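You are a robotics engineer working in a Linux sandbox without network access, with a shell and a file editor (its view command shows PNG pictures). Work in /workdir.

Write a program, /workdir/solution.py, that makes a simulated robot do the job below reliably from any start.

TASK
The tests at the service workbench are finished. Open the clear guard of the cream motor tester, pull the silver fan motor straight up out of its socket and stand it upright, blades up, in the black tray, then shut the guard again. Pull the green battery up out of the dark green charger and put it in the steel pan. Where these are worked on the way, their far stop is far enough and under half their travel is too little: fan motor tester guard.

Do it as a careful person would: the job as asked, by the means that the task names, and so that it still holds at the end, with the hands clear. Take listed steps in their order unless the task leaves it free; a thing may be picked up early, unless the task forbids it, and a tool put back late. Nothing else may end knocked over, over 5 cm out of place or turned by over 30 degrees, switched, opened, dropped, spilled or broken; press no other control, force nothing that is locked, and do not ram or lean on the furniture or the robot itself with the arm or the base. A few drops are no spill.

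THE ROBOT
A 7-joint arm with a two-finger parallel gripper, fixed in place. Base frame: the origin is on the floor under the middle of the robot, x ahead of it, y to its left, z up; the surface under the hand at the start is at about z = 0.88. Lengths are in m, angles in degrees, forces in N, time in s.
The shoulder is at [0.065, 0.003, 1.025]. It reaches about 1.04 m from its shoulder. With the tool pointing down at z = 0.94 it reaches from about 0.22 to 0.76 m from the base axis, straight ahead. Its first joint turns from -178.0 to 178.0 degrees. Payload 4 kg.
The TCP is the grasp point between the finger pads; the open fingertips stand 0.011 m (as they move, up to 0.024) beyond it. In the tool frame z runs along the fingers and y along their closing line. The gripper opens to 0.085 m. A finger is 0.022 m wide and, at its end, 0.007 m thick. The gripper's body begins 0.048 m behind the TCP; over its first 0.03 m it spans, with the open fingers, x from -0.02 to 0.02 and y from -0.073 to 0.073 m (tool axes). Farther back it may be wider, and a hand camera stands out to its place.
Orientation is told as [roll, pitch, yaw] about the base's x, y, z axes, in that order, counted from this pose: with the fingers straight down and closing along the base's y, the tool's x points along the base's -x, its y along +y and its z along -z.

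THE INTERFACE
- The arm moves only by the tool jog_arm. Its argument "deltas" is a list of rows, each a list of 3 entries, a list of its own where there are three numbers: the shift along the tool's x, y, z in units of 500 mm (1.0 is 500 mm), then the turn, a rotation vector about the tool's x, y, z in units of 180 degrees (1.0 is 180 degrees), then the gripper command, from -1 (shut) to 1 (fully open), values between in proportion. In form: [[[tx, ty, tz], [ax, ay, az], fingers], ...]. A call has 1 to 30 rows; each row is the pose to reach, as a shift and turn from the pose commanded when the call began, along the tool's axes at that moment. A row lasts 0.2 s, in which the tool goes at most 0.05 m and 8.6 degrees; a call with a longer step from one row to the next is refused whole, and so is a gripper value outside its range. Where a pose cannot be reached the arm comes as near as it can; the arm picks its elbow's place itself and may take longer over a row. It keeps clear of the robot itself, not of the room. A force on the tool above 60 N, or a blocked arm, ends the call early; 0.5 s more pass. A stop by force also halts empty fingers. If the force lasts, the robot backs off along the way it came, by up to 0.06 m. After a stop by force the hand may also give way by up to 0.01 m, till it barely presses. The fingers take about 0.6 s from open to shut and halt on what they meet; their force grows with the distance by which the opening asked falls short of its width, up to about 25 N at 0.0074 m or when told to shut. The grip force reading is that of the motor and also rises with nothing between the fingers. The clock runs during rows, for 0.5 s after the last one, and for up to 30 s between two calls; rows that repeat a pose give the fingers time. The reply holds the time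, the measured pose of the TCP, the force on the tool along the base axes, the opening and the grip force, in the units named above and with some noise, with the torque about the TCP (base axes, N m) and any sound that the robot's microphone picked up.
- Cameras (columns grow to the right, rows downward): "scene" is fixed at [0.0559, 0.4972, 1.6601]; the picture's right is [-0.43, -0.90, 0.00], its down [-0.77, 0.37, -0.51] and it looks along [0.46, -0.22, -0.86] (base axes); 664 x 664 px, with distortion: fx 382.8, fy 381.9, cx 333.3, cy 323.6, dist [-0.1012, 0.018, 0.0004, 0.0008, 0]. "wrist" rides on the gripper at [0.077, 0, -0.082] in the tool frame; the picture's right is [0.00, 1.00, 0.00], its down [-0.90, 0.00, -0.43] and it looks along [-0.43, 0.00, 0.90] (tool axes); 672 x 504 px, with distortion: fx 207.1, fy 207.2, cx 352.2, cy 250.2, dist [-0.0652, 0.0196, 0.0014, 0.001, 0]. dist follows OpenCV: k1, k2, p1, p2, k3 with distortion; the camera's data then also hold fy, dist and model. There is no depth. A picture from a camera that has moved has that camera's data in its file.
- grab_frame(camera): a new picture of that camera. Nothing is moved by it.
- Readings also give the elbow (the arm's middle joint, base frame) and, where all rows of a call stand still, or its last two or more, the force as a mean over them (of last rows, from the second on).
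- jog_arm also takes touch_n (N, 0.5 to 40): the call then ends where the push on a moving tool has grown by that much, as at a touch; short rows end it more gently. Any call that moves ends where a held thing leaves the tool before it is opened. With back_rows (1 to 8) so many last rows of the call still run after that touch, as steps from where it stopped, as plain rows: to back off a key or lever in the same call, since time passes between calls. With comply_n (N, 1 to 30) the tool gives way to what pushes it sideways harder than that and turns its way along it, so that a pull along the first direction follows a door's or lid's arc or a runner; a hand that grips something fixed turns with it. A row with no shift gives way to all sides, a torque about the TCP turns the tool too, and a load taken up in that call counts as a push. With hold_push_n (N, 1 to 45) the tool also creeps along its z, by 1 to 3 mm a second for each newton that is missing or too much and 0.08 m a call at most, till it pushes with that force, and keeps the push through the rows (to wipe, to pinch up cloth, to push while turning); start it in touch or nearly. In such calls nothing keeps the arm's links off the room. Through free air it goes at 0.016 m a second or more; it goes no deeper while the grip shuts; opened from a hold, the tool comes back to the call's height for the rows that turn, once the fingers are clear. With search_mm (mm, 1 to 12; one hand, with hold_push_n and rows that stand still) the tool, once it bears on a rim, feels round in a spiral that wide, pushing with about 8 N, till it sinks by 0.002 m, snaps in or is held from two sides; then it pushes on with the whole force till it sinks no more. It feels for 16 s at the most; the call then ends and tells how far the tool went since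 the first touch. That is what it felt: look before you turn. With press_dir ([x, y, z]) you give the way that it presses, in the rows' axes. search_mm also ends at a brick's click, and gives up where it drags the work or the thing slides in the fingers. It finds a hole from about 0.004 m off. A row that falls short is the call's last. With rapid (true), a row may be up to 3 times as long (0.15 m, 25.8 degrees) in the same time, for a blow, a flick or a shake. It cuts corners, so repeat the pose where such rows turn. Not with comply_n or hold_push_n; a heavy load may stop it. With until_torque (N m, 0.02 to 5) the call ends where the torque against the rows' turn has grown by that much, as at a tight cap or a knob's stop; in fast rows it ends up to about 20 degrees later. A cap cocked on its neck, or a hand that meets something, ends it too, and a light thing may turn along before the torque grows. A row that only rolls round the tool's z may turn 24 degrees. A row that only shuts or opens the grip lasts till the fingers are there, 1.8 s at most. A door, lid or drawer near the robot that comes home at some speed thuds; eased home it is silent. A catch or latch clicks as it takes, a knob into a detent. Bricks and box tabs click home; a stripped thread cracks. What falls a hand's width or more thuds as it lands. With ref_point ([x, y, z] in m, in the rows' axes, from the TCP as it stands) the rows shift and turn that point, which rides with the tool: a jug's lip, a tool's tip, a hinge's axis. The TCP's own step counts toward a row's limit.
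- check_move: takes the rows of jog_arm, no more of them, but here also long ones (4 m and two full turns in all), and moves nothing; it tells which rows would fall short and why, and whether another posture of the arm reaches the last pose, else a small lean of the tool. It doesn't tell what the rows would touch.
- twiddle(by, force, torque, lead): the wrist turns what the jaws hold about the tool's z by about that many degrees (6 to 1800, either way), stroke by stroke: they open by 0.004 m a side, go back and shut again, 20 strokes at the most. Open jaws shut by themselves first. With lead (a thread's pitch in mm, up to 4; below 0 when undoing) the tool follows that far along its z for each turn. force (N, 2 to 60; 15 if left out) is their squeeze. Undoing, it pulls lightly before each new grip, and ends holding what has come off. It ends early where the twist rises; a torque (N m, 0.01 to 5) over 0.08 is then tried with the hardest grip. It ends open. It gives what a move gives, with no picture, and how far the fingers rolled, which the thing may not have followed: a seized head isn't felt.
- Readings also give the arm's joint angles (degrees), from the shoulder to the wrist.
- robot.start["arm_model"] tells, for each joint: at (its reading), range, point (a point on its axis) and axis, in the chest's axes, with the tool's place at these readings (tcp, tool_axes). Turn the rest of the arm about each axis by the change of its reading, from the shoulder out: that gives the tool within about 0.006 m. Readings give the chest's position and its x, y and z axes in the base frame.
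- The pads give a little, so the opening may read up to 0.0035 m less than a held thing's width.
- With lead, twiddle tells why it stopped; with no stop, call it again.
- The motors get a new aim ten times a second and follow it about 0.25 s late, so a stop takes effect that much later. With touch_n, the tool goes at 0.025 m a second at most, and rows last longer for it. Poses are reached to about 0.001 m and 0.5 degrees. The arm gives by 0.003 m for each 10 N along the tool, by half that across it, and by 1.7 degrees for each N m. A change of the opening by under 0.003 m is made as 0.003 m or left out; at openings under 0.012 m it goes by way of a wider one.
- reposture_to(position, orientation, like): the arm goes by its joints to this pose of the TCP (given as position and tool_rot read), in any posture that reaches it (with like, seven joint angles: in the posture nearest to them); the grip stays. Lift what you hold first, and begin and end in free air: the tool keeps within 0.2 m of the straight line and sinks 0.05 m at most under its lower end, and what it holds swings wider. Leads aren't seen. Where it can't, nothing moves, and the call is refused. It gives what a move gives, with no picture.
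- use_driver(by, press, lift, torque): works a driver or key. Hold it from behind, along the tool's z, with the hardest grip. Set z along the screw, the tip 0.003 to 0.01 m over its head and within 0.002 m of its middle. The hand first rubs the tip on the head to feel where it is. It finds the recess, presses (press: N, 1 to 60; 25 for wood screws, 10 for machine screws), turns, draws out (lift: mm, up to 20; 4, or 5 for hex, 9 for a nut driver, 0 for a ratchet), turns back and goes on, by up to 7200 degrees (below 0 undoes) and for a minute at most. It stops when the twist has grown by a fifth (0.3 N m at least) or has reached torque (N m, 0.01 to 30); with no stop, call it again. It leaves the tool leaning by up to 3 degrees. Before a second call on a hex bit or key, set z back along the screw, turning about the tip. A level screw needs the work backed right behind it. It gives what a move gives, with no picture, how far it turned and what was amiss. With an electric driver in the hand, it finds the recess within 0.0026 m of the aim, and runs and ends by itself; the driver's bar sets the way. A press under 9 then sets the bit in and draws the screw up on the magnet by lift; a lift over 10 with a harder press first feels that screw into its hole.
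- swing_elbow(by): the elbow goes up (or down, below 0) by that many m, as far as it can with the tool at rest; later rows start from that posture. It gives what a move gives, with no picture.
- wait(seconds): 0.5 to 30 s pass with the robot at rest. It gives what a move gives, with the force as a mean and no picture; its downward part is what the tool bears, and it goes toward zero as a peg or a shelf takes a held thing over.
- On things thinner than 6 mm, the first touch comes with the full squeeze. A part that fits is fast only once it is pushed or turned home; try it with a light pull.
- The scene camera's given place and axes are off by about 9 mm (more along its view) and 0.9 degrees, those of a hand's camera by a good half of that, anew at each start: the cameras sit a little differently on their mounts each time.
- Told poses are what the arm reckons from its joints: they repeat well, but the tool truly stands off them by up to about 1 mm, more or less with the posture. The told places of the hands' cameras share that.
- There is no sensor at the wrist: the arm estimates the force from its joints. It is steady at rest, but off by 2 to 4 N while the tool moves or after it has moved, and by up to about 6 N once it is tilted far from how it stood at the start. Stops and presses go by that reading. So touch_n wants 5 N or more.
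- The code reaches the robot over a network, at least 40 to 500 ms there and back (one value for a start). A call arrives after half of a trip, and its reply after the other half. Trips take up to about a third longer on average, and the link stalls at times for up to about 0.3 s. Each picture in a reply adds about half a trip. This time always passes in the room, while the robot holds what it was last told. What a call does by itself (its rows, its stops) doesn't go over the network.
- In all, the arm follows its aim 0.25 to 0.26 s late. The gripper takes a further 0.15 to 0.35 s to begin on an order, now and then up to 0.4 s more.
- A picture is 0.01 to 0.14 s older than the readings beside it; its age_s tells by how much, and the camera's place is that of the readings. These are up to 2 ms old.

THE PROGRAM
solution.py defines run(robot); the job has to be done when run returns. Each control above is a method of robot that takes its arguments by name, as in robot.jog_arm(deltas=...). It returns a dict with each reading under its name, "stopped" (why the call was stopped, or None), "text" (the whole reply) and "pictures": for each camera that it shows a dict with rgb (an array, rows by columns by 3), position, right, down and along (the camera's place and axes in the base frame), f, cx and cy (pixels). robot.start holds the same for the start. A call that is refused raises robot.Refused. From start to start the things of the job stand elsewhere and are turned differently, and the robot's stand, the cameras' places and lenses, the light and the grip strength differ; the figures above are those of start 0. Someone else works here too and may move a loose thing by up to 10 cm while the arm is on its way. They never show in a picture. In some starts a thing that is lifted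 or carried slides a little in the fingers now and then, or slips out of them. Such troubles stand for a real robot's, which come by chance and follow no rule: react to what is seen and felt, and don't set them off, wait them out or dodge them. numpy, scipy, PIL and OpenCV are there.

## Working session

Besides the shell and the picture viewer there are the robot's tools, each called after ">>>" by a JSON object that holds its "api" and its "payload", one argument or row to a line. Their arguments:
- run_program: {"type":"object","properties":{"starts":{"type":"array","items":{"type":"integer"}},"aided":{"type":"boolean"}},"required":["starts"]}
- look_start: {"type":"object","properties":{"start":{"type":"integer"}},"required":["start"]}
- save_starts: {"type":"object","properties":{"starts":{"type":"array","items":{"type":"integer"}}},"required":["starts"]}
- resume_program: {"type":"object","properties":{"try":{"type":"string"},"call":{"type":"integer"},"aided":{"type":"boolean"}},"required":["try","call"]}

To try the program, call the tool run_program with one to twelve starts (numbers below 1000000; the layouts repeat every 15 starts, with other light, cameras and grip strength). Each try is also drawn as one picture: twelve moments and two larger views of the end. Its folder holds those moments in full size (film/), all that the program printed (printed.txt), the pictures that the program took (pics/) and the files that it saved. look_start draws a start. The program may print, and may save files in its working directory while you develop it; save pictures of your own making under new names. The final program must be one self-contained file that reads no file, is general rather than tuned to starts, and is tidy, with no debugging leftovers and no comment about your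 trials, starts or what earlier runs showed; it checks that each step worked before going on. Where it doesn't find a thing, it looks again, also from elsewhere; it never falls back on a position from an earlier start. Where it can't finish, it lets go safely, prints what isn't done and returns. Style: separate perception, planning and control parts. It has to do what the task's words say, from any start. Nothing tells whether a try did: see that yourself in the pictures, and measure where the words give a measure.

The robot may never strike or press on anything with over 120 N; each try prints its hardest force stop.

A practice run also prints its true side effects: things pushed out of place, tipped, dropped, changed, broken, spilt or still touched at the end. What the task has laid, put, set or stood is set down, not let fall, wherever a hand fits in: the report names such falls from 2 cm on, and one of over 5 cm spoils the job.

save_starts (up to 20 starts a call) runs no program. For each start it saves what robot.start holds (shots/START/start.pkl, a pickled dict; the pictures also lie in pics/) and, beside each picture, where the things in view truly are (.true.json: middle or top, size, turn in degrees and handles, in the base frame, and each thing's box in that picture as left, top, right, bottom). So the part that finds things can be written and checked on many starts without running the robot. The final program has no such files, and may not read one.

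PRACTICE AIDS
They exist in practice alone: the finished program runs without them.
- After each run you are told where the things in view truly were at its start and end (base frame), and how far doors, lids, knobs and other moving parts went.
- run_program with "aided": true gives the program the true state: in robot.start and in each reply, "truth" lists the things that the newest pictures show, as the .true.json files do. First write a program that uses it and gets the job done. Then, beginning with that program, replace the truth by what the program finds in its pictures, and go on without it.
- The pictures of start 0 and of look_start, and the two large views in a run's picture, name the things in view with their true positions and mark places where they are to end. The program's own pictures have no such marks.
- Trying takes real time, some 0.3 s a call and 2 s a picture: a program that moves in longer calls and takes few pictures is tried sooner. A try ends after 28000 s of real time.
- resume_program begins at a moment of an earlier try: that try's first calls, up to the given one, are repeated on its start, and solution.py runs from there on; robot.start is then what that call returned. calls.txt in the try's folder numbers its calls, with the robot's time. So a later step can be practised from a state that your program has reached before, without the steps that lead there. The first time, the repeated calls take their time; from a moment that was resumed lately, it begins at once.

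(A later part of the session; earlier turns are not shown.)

View /workdir/dev/v.png

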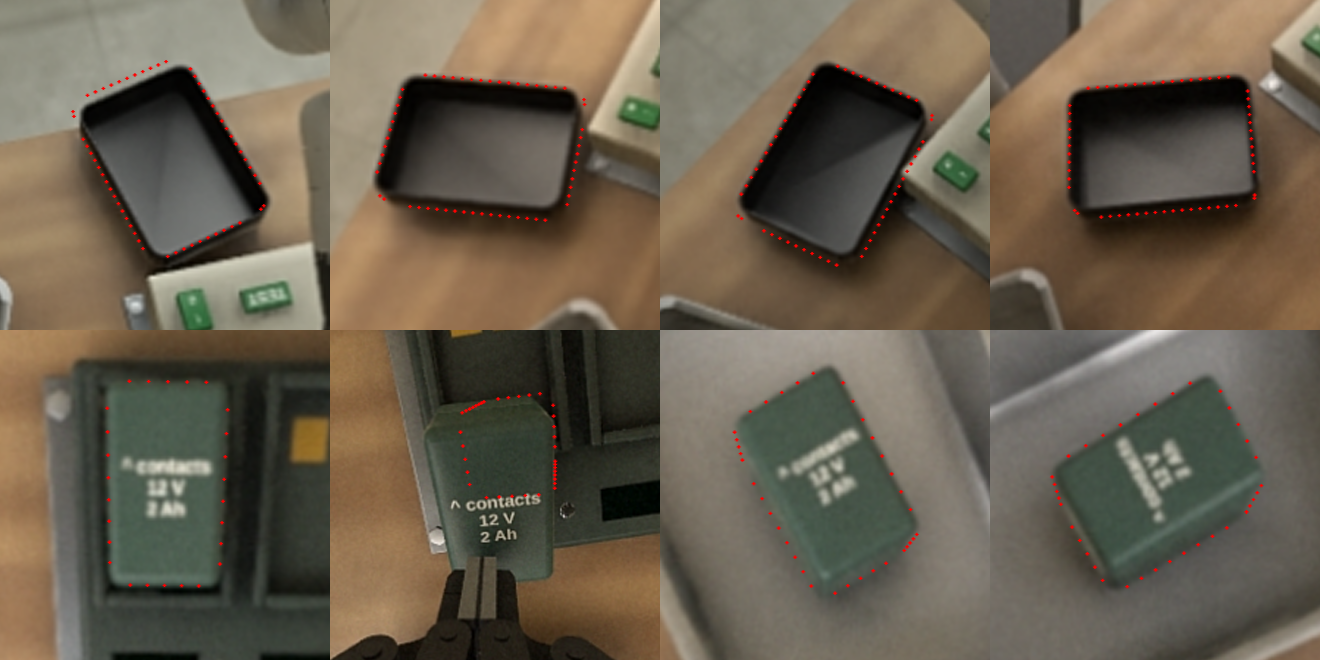

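```bash
cd /workdir && wc -l src/*.py dev/log.py && cat dev/mk.sh && cat src/p0_common.py && cat dev/log.py
```

```text
  114 src/p0_common.py
  475 src/p1_perception.py
  414 src/p2_planning.py
   82 src/p3_control.py
  353 src/p4_job.py
   43 dev/log.py
 1481 total
cd /workdir; cat src/p0_common.py src/p1_perception.py src/p2_planning.py src/p3_control.py src/p4_job.py dev/log.py "$@" > solution.py; python -c "import solution"
"""Clear the service workbench: fan motor into the black tray, battery into the steel pan.

Parts: geometry and the things' dimensions, perception, planning, control, and the job.
Lengths are in m and angles in degrees.
"""
import copy
import itertools
from dataclasses import dataclass

import cv2
import numpy as np
from scipy import ndimage
from scipy.spatial.transform import Rotation

# ======================================================================================
# Geometry and the dimensions of the things
# ======================================================================================

X, Y, Z = np.eye(3)
BENCH_Z = 0.88

# The tester's frame lies on the bench under the socket, with x from its front to its back.
DECK_Z = 0.05
HINGE = np.array([0.106, 0.0, 0.100])
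HANDLE = np.array([-0.136, 0.0, 0.112])
HANDLE_THICKNESS = 0.011
GUARD_OPEN = 95.0

MOTOR_SIZE = np.array([0.074, 0.074, 0.050])
FAN_RADIUS = 0.064
FAN_Z = 0.066
BATTERY_SIZE = np.array([0.076, 0.048, 0.050])
BAY_Z = 0.035
TRAY_SIZE = np.array([0.160, 0.114, 0.041])
PAN_SIZE = np.array([0.240, 0.160, 0.055])
FLOOR_Z = 0.004


class Unfinished(Exception):
    """A step of the job cannot be completed."""


def rot(axis, angle):
    return Rotation.from_rotvec(np.radians(angle) * axis).as_matrix()


def wrap(angle, period=360.0):
    return (angle + period / 2) % period - period / 2


@dataclass
class Frame:
    """A position with three axes (the columns of R), in the robot's base frame."""
    p: np.ndarray
    R: np.ndarray

    @staticmethod
    def upright(x, y, z, yaw):
        return Frame(np.array([x, y, z], float), rot(Z, yaw))

    @property
    def yaw(self):
        return float(np.degrees(np.arctan2(self.R[1, 0], self.R[0, 0])))

    @property
    def tilt(self):
        return float(np.degrees(np.arccos(np.clip(self.R[2, 2], -1, 1))))

    def levelled(self):
        """The same frame, stood upright by the least turn."""
        return Frame(self.p, Rotation.align_vectors(Z, self.R[:, 2])[0].as_matrix() @ self.R)

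    def at(self, local):
        return self.p + np.asarray(local) @ self.R.T

    def local(self, points):
        return (np.asarray(points) - self.p) @ self.R

    def __matmul__(self, other):
        return Frame(self.at(other.p), self.R @ other.R)

    def inverse(self):
        return Frame(-self.p @ self.R, self.R.T)

    def shifted(self, shift):
        return Frame(self.p + shift, self.R)

    def at_height(self, z):
        return self.shifted((z - self.p[2]) * Z)

    def backed(self, distance):
        """The same frame, drawn back along its own z."""
        return self.shifted(-distance * self.R[:, 2])

    def distance(self, other):
        return float(np.linalg.norm(self.p - other.p))

    def turn_to(self, other):
        """The rotation vector, in this frame's axes and in degrees, that leads to other."""
        return Rotation.from_matrix(self.R.T @ other.R).as_rotvec(degrees=True)

    def towards(self, other, part):
        turn = Rotation.from_rotvec(part * self.turn_to(other), degrees=True).as_matrix()
        return Frame(self.p + part * (other.p - self.p), self.R @ turn)


BASE = Frame.upright(0, 0, 0, 0)


def swung(tester, angle):
    """The frame that rides with the guard; it is the tester's own when the guard is shut."""
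    return tester @ Frame(HINGE - rot(Y, angle) @ HINGE, rot(Y, angle))



# ---- development logging ----
import time as _time
np.set_printoptions(precision=3,suppress=True,linewidth=200)
_LOG=[]; _ST={}
def _log(*a):
    with open('log.txt','a') as f: print('t%.0f'%_ST['job'].arm.reply['time'] if 'job' in _ST and hasattr(_ST['job'],'arm') else '',*a,file=f)
def _fmt(x):
    if isinstance(x,Frame): return '(%s y%.1f t%.1f)'%(x.p,x.yaw,x.tilt)
    if isinstance(x,(str,float,int,bool,np.ndarray)) or x is None: return str(x)[:40]
    if isinstance(x,(list,tuple)): return '[%d]'%len(x)
    return type(x).__name__
def _wrap(cls,name,extra=lambda s:''):
    f=getattr(cls,name)
    def g(s,*a,**k):
        if cls is Job: _ST['job']=s
        try: r=f(s,*a,**k)
        except Unfinished as e: _log(name,'RAISED',e); raise
        _log(name,*map(_fmt,a),'->',_fmt(r),extra(s)); return r
    setattr(cls,name,g)
for _n in('find_level','find_loose','find_near'): _wrap(Eyes,_n,lambda s:'q%.2f'%s.q+(' raw'+_fmt(s.raw))*bool(s.q<.5)+' pic%d'%_ST.get('pic',0))
_wrap(Eyes,'guard_angle',lambda s:'q%.2f'%s.q)
_wrap(Eyes,'motor_under'); _wrap(Eyes,'calibrate_hand',lambda s:s.hand_camera.offset); _wrap(Eyes,'calibrate_scene',lambda s:s.scene_camera.offset)
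for _n in('__init__','has_moved','motor_grip','set_down','let_go','take','bring','seek','motor_stands','battery_lies'): _wrap(Job,_n,lambda s:'op %.4f tcp %s'%(s.arm.opening,s.arm.pose.p))
_wrap(Arm,'lower',lambda s:s.pose.p)
_wrap(Planner,'route')
_c=Planner.choose
def _choose(s,*a,**k):
    o,q=_c(s,*a,**k)
    if s.safety<.6 or len(o.poses)>12: _log('choose safety %.2f cost %.2f n%d'%(s.safety,o.cost,len(a[0])))
    return o,q
Planner.choose=_choose
_t=Arm._take
def _take(s,r,c=None):
    _t(s,r,c)
    x=[l for l in r.get('text','').split('\n') if 'sound' in l or 'hear' in l or 'out of reach' in l]
    if r.get('stopped') or x: _log('  stop:',str(r.get('stopped'))[:70],x,s.pose.p,'op',s.opening,r['force'])
Arm._take=_take
for _n in('hand_view','scene_view'):
    def _mk(f):
        def g(s): _ST['pic']=_ST.get('pic',0)+1; return f(s)
        return g
    setattr(Eyes,_n,_mk(getattr(Eyes,_n)))
```

```bash
cd /workdir && cat src/p1_perception.py
```

```text
# ======================================================================================
# Perception
# ======================================================================================

# Warmth, greenness and lightness, as log ratios to the bench's wood: usual values and spreads.
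COLOURS = {
    "wood": ((0.0, 0.0, 0.0), (0.20, 0.08, 0.55)),
    "cream": ((-0.46, 0.0, 0.45), (0.17, 0.08, 0.35)),
    "steel": ((-0.52, -0.03, 0.10), (0.17, 0.06, 0.65)),
    "black": ((-0.56, -0.04, -1.30), (0.22, 0.09, 0.85)),
    "display": ((-0.70, 0.25, -2.00), (0.45, 0.40, 0.80)),
    "key": ((-0.75, 0.55, 0.10), (0.50, 0.35, 0.60)),
    "brass": ((0.60, 0.25, 0.20), (0.55, 0.25, 0.60)),
    "charger": ((-0.53, 0.07, -0.75), (0.15, 0.06, 0.50)),
    "battery": ((-0.64, 0.11, -0.35), (0.14, 0.05, 0.60)),
    "hub": ((-0.47, -0.03, -0.65), (0.22, 0.09, 0.90)),
    "blade": ((-0.48, -0.03, 0.05), (0.22, 0.08, 0.90)),
}
BLURS = (1.0, 2.0, 3.5)
FINGERTIP_ROW = 280

# Which of x, y, z and the turns about them are unknown.
FIXED = np.zeros(6)
ON_A_LEVEL = np.array([1.0, 1, 0, 0, 0, 1])
ANYHOW = np.ones(6)


@dataclass
class Model:
    """What a thing looks like, sampled in its own frame."""
    edges: np.ndarray    # rows of a point, a direction and the normals of the two faces there
    patches: np.ndarray  # rows of a point, a normal and the index of a colour

    def __add__(self, other):
        return Model(np.vstack([self.edges, other.edges]), np.vstack([self.patches, other.patches]))

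    def placed(self, frame):
        edges, patches = self.edges @ frame.R.T, self.patches.copy()
        edges[:, 0] += frame.p
        patches[:, :3], patches[:, 3:6] = frame.at(patches[:, :3]), patches[:, 3:6] @ frame.R.T
        return Model(edges, patches)

    def where(self, test):
        return Model(self.edges[test(self.edges[:, 0])], self.patches[test(self.patches[:, :3])])

    @property
    def radius(self):
        return np.linalg.norm(self.edges[:, 0], axis=1).mean()


def rectangle(x0, x1, y0, y1, z):
    return np.array([[x0, y0, z], [x1, y0, z], [x1, y1, z], [x0, y1, z]])


def centred(length, width, z):
    return rectangle(-length / 2, length / 2, -width / 2, width / 2, z)


def circle(radius, z, count=10):
    return np.array([rot(Z, 360 * k / count) @ [radius, 0, z] for k in range(count)])


def spread_over(corners, counts):
    """A grid of points inside a four-sided face."""
    u, v = [part.reshape(-1, 1) for part in np.meshgrid(*[(np.arange(n) + 0.5) / n for n in counts])]
    a, b, c, d = corners
    return (1 - v) * (a + u * (b - a)) + v * (d + u * (c - d))


def painted(points, colour, normal=Z):
    rows = [[*point, *normal, list(COLOURS).index(colour)] for point in points]
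    return Model(np.empty((0, 4, 3)), np.array(rows))


def outline(top, bottom=None, spacing=0.012, rounding=0.0):
    """The edges of a convex solid between two level polygons, or of one flat polygon."""
    bottom = top - 1e-4 * Z if bottom is None else bottom
    sides = np.cross(np.roll(top, -1, axis=0) - top, top - bottom)
    sides /= np.linalg.norm(sides, axis=1, keepdims=True)
    rows = []
    for k, side in enumerate(sides):
        after = (k + 1) % len(top)
        for a, b, other in ((top[k], top[after], Z), (bottom[k], bottom[after], -Z),
                            (top[k], bottom[k], sides[k - 1])):
            length = np.linalg.norm(b - a)
            count = round((length - 2 * rounding) / spacing)
            for place in rounding + (np.arange(count) + 0.5) / max(count, 1) * (length - 2 * rounding):
                rows.append([a + place / length * (b - a), (b - a) / length, side, other])
    return Model(np.array(rows), np.empty((0, 7)))


def block(x0, x1, y0, y1, z0, z1, colour, counts, spacing=0.012):
    top = rectangle(x0, x1, y0, y1, z1)
    return outline(top, top - max(z1 - z0, 1e-4) * Z, spacing) + painted(spread_over(top, counts), colour)


def rod(start, end, radius, colour, spacing=0.008):
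    """A round bar that lies level."""
    start, end = np.array(start), np.array(end)
    length = np.linalg.norm(end - start)
    along, count = (end - start) / length, round(length / spacing)
    axis = start + (np.arange(count)[:, None] + 0.5) / count * (end - start)
    rows = [[point + radius * rot(along, a) @ Z, along, rot(along, a - 15) @ Z, rot(along, a + 15) @ Z]
            for point in axis for a in range(0, 360, 30)]
    return Model(np.array(rows), np.empty((0, 7))) + painted(axis, colour) + painted(axis, colour, -Z)


def motor_solids(fan):
    """Convex solids that cover the motor under a fan."""
    return [fan.at(circle(FAN_RADIUS + 0.004, 0)), fan.at(np.vstack([circle(0.05, -FAN_Z), circle(0.05, -0.016)]))]


def battery_solids(battery):
    return [battery.at(np.array(list(itertools.product((-0.55, 0.55), repeat=3))) * BATTERY_SIZE)]


def surroundings(length, width):
    corners = centred(length, width, 0.0)
    return painted(np.linspace(corners, np.roll(corners, 1, axis=0), 4, endpoint=False).reshape(-1, 3), "wood")


def tester_model():
    top = rectangle(-0.2092, 0.129, -0.129, 0.129, DECK_Z - 0.002)
    deck = outline(top, top * [1, 1, 0], 0.016, 0.012)
    return (deck.where(lambda p: (p[:, 0] < 0.1) & (p[:, 2] > 0.04))
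            + painted(spread_over(rectangle(-0.203, -0.187, -0.125, 0.125, DECK_Z), (1, 8)), "cream")
            + painted(spread_over(rectangle(-0.155, -0.06, -0.12, 0.12, DECK_Z), (2, 6)), "cream")
            + block(-0.1835, -0.1562, 0.011, 0.1093, DECK_Z + 0.001, DECK_Z + 0.001, "display", (2, 6), 0.007)
            + block(-0.1795, -0.160, -0.060, -0.0205, DECK_Z + 0.001, DECK_Z + 0.006, "key", (2, 3), 0.008)
            + block(-0.188, -0.153, -0.111, -0.0897, DECK_Z + 0.002, DECK_Z + 0.008, "key", (3, 2), 0.008))


def handle_model():
    radius = HANDLE_THICKNESS / 2
    model = rod(HANDLE - 0.038 * Y, HANDLE + 0.038 * Y, radius, "black")
    for y in (-0.05, 0.05):
        model += rod(HANDLE + [0.010, y, 0], HANDLE + [0.030, y, 0], radius, "black", 0.005)
    return model


def charger_model():
    top = rectangle(-0.108, 0.058, -0.167, 0.046, BAY_Z)
    model = outline(top, top - BAY_Z * Z, 0.016, 0.008) + painted(spread_over(top, (4, 6)), "charger")
    model += block(-0.064, -0.029, -0.162, -0.141, BAY_Z + 0.002, BAY_Z + 0.008, "key", (3, 2), 0.008)
    for y in (0.0037, -0.0763):
        model += block(-0.095, -0.076, y - 0.023, y + 0.023, BAY_Z, BAY_Z, "display", (1, 3), 0.008)
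    return model + surroundings(0.21, 0.26).placed(Frame.upright(-0.025, -0.06, 0, 0))


def tray_model():
    rim = centred(0.156, 0.110, TRAY_SIZE[2])
    return (outline(rim, centred(0.150, 0.104, 0), 0.008, 0.012)
            + painted(spread_over(rim, (7, 5)), "black") + surroundings(0.21, 0.165))


def pan_model():
    rim = centred(0.251, 0.171, PAN_SIZE[2])
    return (outline(rim, spacing=0.012, rounding=0.02)
            + outline(centred(0.235, 0.155, PAN_SIZE[2]), spacing=0.024, rounding=0.02)
            + painted(spread_over(rim, (7, 5)), "steel") + surroundings(0.31, 0.23))


def battery_model():
    """About the battery's middle; the middle of its faces may bear print."""
    half = BATTERY_SIZE / 2
    top = centred(*BATTERY_SIZE[:2] - 0.001, half[2] - 0.001)
    model = outline(top, top * [1, 1, -1], 0.008, 0.005)
    for axis, side in itertools.product(range(3), (-1, 1)):
        points = spread_over(np.roll(centred(2, 2, side), axis + 1, axis=1) * half, (5, 5))
        model += painted(points[np.abs(points[:, 0]) > 0.022], "battery", side * np.eye(3)[axis])
    return model


def fan_model():
    """About the middle of the blades."""
    model = outline(circle(0.014, 0.007), circle(0.014, 0.0), 0.008) + painted(circle(0.007, 0.007), "hub")
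    blade = block(0.016, 0.062, -0.014, 0.014, 0.0, 0.0, "blade", (3, 2), 0.009).where(lambda p: p[:, 0] > 0.02)
    for k in range(5):
        model += blade.placed(Frame.upright(0, 0, 0, 72 * k))
    return model


def motor_model():
    """The body under the fan, with the highlights along its rounded top."""
    top = centred(0.072, 0.072, 0.048)
    model = outline(top, top * [1, 1, 0.05], 0.004, 0.007) + painted(spread_over(top, (4, 4)), "blade")
    for width, z in ((0.064, 0.050), (0.072, 0.045)):
        model += outline(centred(width, width, z), spacing=0.007, rounding=0.007)
    return model


LEAST_QUALITY = {"tester": 0.5, "handle": 0.4, "charger": 0.42, "tray": 0.48, "pan": 0.55, "battery": 0.45, "fan": 0.5}
MODELS = {"tester": tester_model(), "handle": handle_model(), "charger": charger_model(), "tray": tray_model(),
          "pan": pan_model(), "battery": battery_model(), "fan": fan_model(), "motor": motor_model()}


class Camera:
    """Holds how a camera sits off the place that is told for it."""

    def __init__(self, shift, turn):
        self.doubt = np.repeat([shift, np.radians(turn)], 3)
        self.offset = np.zeros(6)


class View:
    """An undistorted picture with maps of its colours and edges."""

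    def __init__(self, picture, camera, lowest_row=None):
        self.camera = camera
        axes = np.array([picture["right"], picture["down"], picture["along"]]).T
        self.told = Frame(np.array(picture["position"]), Rotation.from_matrix(axes).as_matrix())
        lens = np.array([[picture["f"], 0, picture["cx"]], [0, picture["fy"], picture["cy"]], [0, 0, 1]])
        self.lens = lens + [[0, 0, 30], [0, 0, 30], [0, 0, 0]]
        height, width = picture["rgb"].shape[:2]
        x, y = cv2.initUndistortRectifyMap(lens, np.array(picture["dist"]), None, self.lens,
                                           (width + 60, height + 60), cv2.CV_32FC1)
        seen = (x > 2) & (x < width - 3) & (y > 2) & (y < (lowest_row or height - 3))
        seen[[0, -1]], seen[:, [0, -1]] = False, False
        self.seen = seen[..., None].astype(np.float32)
        self.rgb = cv2.remap(picture["rgb"].astype(np.float32), x, y, cv2.INTER_LINEAR,
                             borderMode=cv2.BORDER_REPLICATE)
        self.colours = self._colour_maps()
        self.gradient, self.edges = self._edge_maps()

    def _colour_maps(self):
        red, green, blue = np.log(cv2.GaussianBlur(self.rgb, (0, 0), 1.0) + 8).transpose(2, 0, 1)
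        tone = np.dstack([red - blue, green - (red + blue) / 2, green])
        wood = (red - blue > 0.42) & (red - green > 0.12) & (green > 3.6)
        tone -= np.median(tone[wood], axis=0) if wood.sum() > 2000 else np.float32([0.65, 0.05, 4.7])
        maps = [1 / (1 + (((tone - np.float32(usual)) / np.float32(spread)) ** 2).sum(axis=2) ** 2 / 2)
                for usual, spread in COLOURS.values()]
        return (2 * np.dstack(maps) - 1) * self.seen

    def _edge_maps(self):
        """The gradient of each channel, and edge directions as doubled angles at several blurs."""
        soft = cv2.GaussianBlur(np.sqrt(self.rgb + 8), (0, 0), 0.8)
        gx, gy = (cv2.Sobel(soft, -1, dx, 1 - dx, scale=1 / 8) * self.seen for dx in (1, 0))
        doubled = np.dstack([(gy * gy - gx * gx).sum(axis=2), -2 * (gx * gy).sum(axis=2)])
        doubled /= np.linalg.norm(doubled, axis=2, keepdims=True) + 0.06
        return np.stack([gx, gy], axis=3), [cv2.GaussianBlur(doubled, (0, 0), blur) * blur ** 0.6 * self.seen
                                            for blur in BLURS]

    def without(self, solids):
        """The same view with convex solids, each given by its corners, left out of it."""
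        view = copy.copy(self)
        view.seen = self.seen.copy()
        for corners in solids:
            hull = cv2.convexHull(np.int32(np.clip(self.project(corners), -4000, 4000) + 0.5))
            cv2.fillConvexPoly(view.seen, hull, 0)
            cv2.polylines(view.seen, [hull], True, 0, 4)
        view.colours, view.gradient = self.colours * view.seen, self.gradient * view.seen[..., None]
        view.edges = [edges * view.seen for edges in self.edges]
        return view

    def frame(self, change=0.0):
        offset = self.camera.offset + change
        return self.told @ Frame(offset[:3], Rotation.from_rotvec(offset[3:]).as_matrix())

    def project(self, points, change=0.0):
        ray = self.frame(change).local(points) @ self.lens.T
        return ray[..., :2] / np.maximum(ray[..., 2:], 0.01)

    def _pixels(self, rays):
        depth = np.maximum(rays[:, 2], 0.01)
        u, v = rays[:, 0] / depth, rays[:, 1] / depth
        height, width = self.seen.shape[:2]
        index = np.clip(v + 0.5, 0, height - 1).astype(int) * width + np.clip(u + 0.5, 0, width - 1).astype(int)
        return u, v, index * (rays[:, 2] > 0.01)

    def in_sight(self, model, pose):
        """The share of the model that the picture shows."""
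        rays = self.frame().local(pose.at(model.edges[:, 0])) @ self.lens.T
        share = self.seen.reshape(-1)[self._pixels(rays)[2]].mean()
        return share * facing(model.patches, pose.local(self.frame().p)[None]).any()

    def rate(self, model, p, R, level=None):
        """How well the model's colours, and its edges at a level of blur, fit in many poses."""
        frame = self.frame()
        to_image = self.lens @ frame.R.T
        turn, shift = np.float32(to_image @ R), np.float32((p - frame.p) @ to_image.T)[..., None]
        eye = np.float32(np.einsum("nij,ni->nj", R, frame.p - p))
        points, colours = np.float32(model.patches[:, :3]), model.patches[:, 6].astype(int)
        shown = facing(model.patches, eye)
        index = self._pixels(turn @ points.T + shift)[2]
        fit = self.colours.reshape(-1)[index * len(COLOURS) + colours]
        colour = (fit * shown).sum(axis=1) / np.maximum(shown.sum(axis=1), 1)
        if level is None:
            return colour
        points, directions = np.float32(model.edges[:, :2]).transpose(1, 0, 2)
        shown = on_outline(model.edges, eye) & shown.any(axis=1, keepdims=True)
        u, v, index = self._pixels(turn @ points.T + shift)
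        along = turn @ directions.T
        du, dv = along[:, 0] - u * along[:, 2], along[:, 1] - v * along[:, 2]
        edge = self.edges[level].reshape(-1, 2)[index]
        fit = (edge[..., 0] * (du * du - dv * dv) + edge[..., 1] * 2 * du * dv) / (du * du + dv * dv + 1e-9)
        return (colour + (fit * shown).sum(axis=1) / np.maximum(shown.sum(axis=1), 1)) / 2

    def nearest_edges(self, model, pose, reach):
        """For the outline's points: the normals in the picture, the edges' pixels and their trust."""
        edges = model.edges[on_outline(model.edges, pose.local(self.frame().p)[None])[0]]
        pixels = self.project(pose.at(edges[:, 0]))
        normals = (self.project(pose.at(edges[:, 0] + 0.001 * edges[:, 1])) - pixels) @ [[0, 1], [-1, 0]]
        normals /= np.linalg.norm(normals, axis=1, keepdims=True) + 1e-9
        steps = np.arange(-reach, reach + 0.1, 0.25)
        line = np.float32(pixels[:, None] + steps[:, None] * normals[:, None])
        gradient = np.stack([cv2.remap(self.gradient[..., k].copy(), line, None, cv2.INTER_CUBIC)
                             for k in (0, 1)], axis=3)
        strength = np.linalg.norm((gradient * normals[:, None, None]).sum(axis=3), axis=2)
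        peak = strength > np.maximum(np.roll(strength, 1, axis=1), np.roll(strength, -1, axis=1))
        peak[:, [0, -1]] = False
        best = np.argmax(strength * peak / (1 + (steps / reach) ** 2), axis=1)
        found = (strength * peak)[np.arange(len(best)), best]
        return edges[:, 0], normals, line[np.arange(len(best)), best], found ** 2 / (found ** 2 + 0.1)


def facing(patches, eyes):
    """Which patches each eye sees at more than a grazing angle."""
    heights = eyes @ patches[:, 3:6].T - (patches[:, :3] * patches[:, 3:6]).sum(axis=1)
    return heights > 0.3 * np.linalg.norm(eyes, axis=1, keepdims=True)


def on_outline(edges, eyes):
    """Which edge points have just one of their two faces turned to each eye."""
    first, second = (eyes @ edges[:, k].T > (edges[:, 0] * edges[:, k]).sum(axis=1) for k in (2, 3))
    return first ^ second


def rate(model, views, p, R, level=None):
    parts = np.array_split(np.arange(len(p)), 1 + len(p) // 2000)
    return np.concatenate([np.mean([view.rate(model, p[k], R[k], level) for view in views], axis=0)
                           for k in parts])


def quality(model, views, pose):
    """How well the part of the model that is in sight fits; more than 0.5 is a good fit."""
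    in_sight = np.mean([view.in_sight(model, pose) for view in views])
    return rate(model, views, pose.p[None], pose.R[None], 0)[0] / max(in_sight, 0.5)


def best_of(model, views, poses):
    p, R = np.array([f.p for f in poses]), np.array([f.R for f in poses])
    return int(np.argmax(rate(model, views, p, R, 0) + rate(model, views, p, R, 1)))


def search(model, views, p, R, freedom, random):
    """Climb from the most promising of many seed poses to the pose that fits the views best."""
    best = np.argsort(-rate(model, views, p, R))[:max(len(p) // 6, 20000)]
    p, R = p[best], R[best]
    score = rate(model, views, p, R, 2)
    tries = int(4 * freedom.sum())
    for count, stride, level in ((300, 0.008, 2), (200, 0.006, 2), (120, 0.005, 2), (70, 0.004, 1), (40, 0.003, 1),
                                 (25, 0.002, 1), (15, 0.002, 0), (10, 0.001, 0), (10, 0.001, 0)):
        best = np.argsort(-score)[:count]
        steps = random.normal(size=(len(best), tries, 6)) * freedom * np.repeat([stride, stride / model.radius], 3)
        steps[:, 0] = 0
        p = (p[best, None] + steps[..., :3]).reshape(-1, 3)
        R = Rotation.from_rotvec(steps[..., 3:].reshape(-1, 3)).as_matrix() @ np.repeat(R[best], tries, axis=0)
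        score = rate(model, views, p, R, level)
        winners = score.reshape(-1, tries).argmax(axis=1) + tries * np.arange(len(best))
        p, R, score = p[winners], R[winners], score[winners]
    return Frame(p[score.argmax()], R[score.argmax()])


def fit(views, matches, pose, freedom, camera, tolerance):
    """One robust least-squares step for a pose, and for a camera's offset, towards matched pixels."""
    def moved(change):
        return Frame(pose.p + change[:3], Rotation.from_rotvec(change[3:6]).as_matrix() @ pose.R)

    def misses(change):
        return np.concatenate([((view.project(moved(change).at(points), change[6:]) - pixels) * normals).sum(axis=1)
                               for view, (points, normals, pixels, _) in zip(views, matches)])

    doubt = np.concatenate([freedom * np.repeat([0.01, 0.1], 3), camera.doubt if camera else FIXED])
    free = np.flatnonzero(doubt)
    trust, miss = np.concatenate([match[3] for match in matches]), misses(np.zeros(12))
    slopes = np.array([(misses(1e-5 * np.eye(12)[k]) - miss) / 1e-5 for k in free]).T * doubt[free]
    so_far = np.concatenate([FIXED, camera.offset if camera else FIXED])[free] / doubt[free]
    step = np.zeros(len(free))
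    for _ in range(4):
        weights = trust / (1 + ((miss + slopes @ step) / tolerance) ** 2)
        step = -np.linalg.solve(slopes.T * weights @ slopes + np.eye(len(free)), slopes.T * weights @ miss + so_far)
    change = np.zeros(12)
    change[free] = step * doubt[free]
    if camera:
        camera.offset += change[6:]
    return moved(change)


def adjust(model, views, pose, freedom, camera=None):
    """Fit the pose to the edges to a fraction of a pixel, and with it a camera's offset."""
    for reach in (4, 3, 2, 2):
        pose = fit(views, [view.nearest_edges(model, pose, reach) for view in views], pose, freedom, camera, reach / 3)
    return pose


def reconcile(sightings, pose, freedom):
    """Shift a camera and a pose until the points of each sighting appear in its view where they were sighted."""
    matches = []
    for view, points, sighted in sightings:
        matches.append((np.repeat(points, 2, axis=0), np.tile(np.eye(2), (len(points), 1)),
                        np.repeat(view.project(sighted), 2, axis=0), np.full(2 * len(points), 0.1)))
    views = [view for view, _, _ in sightings]
    for _ in range(2):
        pose = fit(views, matches, pose, freedom, views[0].camera, 5.0)
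    return pose


class Eyes:
    """Takes pictures and finds the things in them. What is not found is given as None."""

    def __init__(self, robot):
        self.robot = robot
        self.hand_camera, self.scene_camera = Camera(0.005, 0.5), Camera(0.009, 0.9)
        self.random = np.random.default_rng(0)

    def hand_view(self):
        return View(self.robot.grab_frame(camera="wrist")["pictures"]["wrist"], self.hand_camera, FINGERTIP_ROW)

    def scene_view(self):
        return View(self.robot.grab_frame(camera="scene")["pictures"]["scene"], self.scene_camera)

    def _seeds(self, centre, radius, heights, count):
        """Upright poses scattered over a disc and a range of heights."""
        bearing, yaw = self.random.uniform(-np.pi, np.pi, (2, count))
        distance = radius * np.sqrt(self.random.random(count))
        p = np.c_[centre[0] + distance * np.cos(bearing), centre[1] + distance * np.sin(bearing),
                  self.random.uniform(*heights, count)]
        return p, Rotation.from_rotvec(yaw[:, None] * Z).as_matrix()

    def _best(self, name, views, seeds, freedom, leniency=0.0):
        model = MODELS[name]
        pose = adjust(model, views, search(model, views, *seeds, freedom, self.random), freedom)
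        self.q = quality(model, views, pose); self.raw = pose
        return pose if quality(model, views, pose) > LEAST_QUALITY[name] - leniency else None

    def find_level(self, name, views, centre, radius, height=BENCH_Z, leniency=0.0):
        """A thing that stands level at a known height."""
        seeds = self._seeds(centre, radius, (height, height), int(10000 + 150000 * radius ** 2))
        return self._best(name, views, seeds, ON_A_LEVEL, leniency)

    def find_loose(self, name, views, centre, radius):
        """A thing that may lie in any way, on the bench or on another thing."""
        p, R = self._seeds(centre, radius, (BENCH_Z + 0.02, BENCH_Z + 0.14), int(60000 + 2e6 * radius ** 2))
        tilts = self._seeds(Z, 1.0, (0, 0), len(p))[0] * self.random.choice([0.3, 1.8], (len(p), 1))
        return self._best(name, views, (p, Rotation.from_rotvec(tilts).as_matrix() @ R), ANYHOW)

    def find_near(self, name, views, pose, spread):
        """A thing that is about at the pose, but may be turned about its own z."""
        p, spin = self._seeds(pose.p, spread, pose.p[2] + np.array([-spread, spread]), 20000)
        tilts = Rotation.from_rotvec(self.random.normal(size=p.shape) * spread * 6).as_matrix()
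        return self._best(name, views, (p, tilts @ pose.R @ spin), ANYHOW)

    def motor_under(self, fan, views):
        """The motor's pose; its body turns freely under the fan."""
        blades = [fan.at(rectangle(0, FAN_RADIUS, -0.015, 0.015, 0) @ rot(Z, 72 * k)) for k in range(5)]
        poses = [fan @ Frame.upright(0, 0, -FAN_Z, yaw) for yaw in np.arange(0, 90, 1.0)]
        return poses[best_of(MODELS["motor"], [view.without(blades) for view in views], poses)]

    def guard_angle(self, views, tester):
        angles = np.arange(-3, GUARD_OPEN + 3, 0.25)
        angle = angles[best_of(MODELS["handle"], views, [swung(tester, angle) for angle in angles])]
        self.q = quality(MODELS["handle"], views, swung(tester, angle))
        return angle if quality(MODELS["handle"], views, swung(tester, angle)) > LEAST_QUALITY["handle"] else None

    def calibrate_hand(self, views, tester):
        """Correct the hand camera from views of the tester from several sides; gives its pose."""
        poses = [self.find_level("tester", [view], tester.p, 0.05, leniency=0.1) for view in views]
        if not all(poses):
            return None
        model = MODELS["tester"] + MODELS["handle"]
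        points = MODELS["tester"].edges[::8, 0]
        tester = reconcile([(view, points, pose.at(points)) for view, pose in zip(views, poses)], poses[0], ON_A_LEVEL)
        return adjust(model, views, tester, ON_A_LEVEL, self.hand_camera)
```

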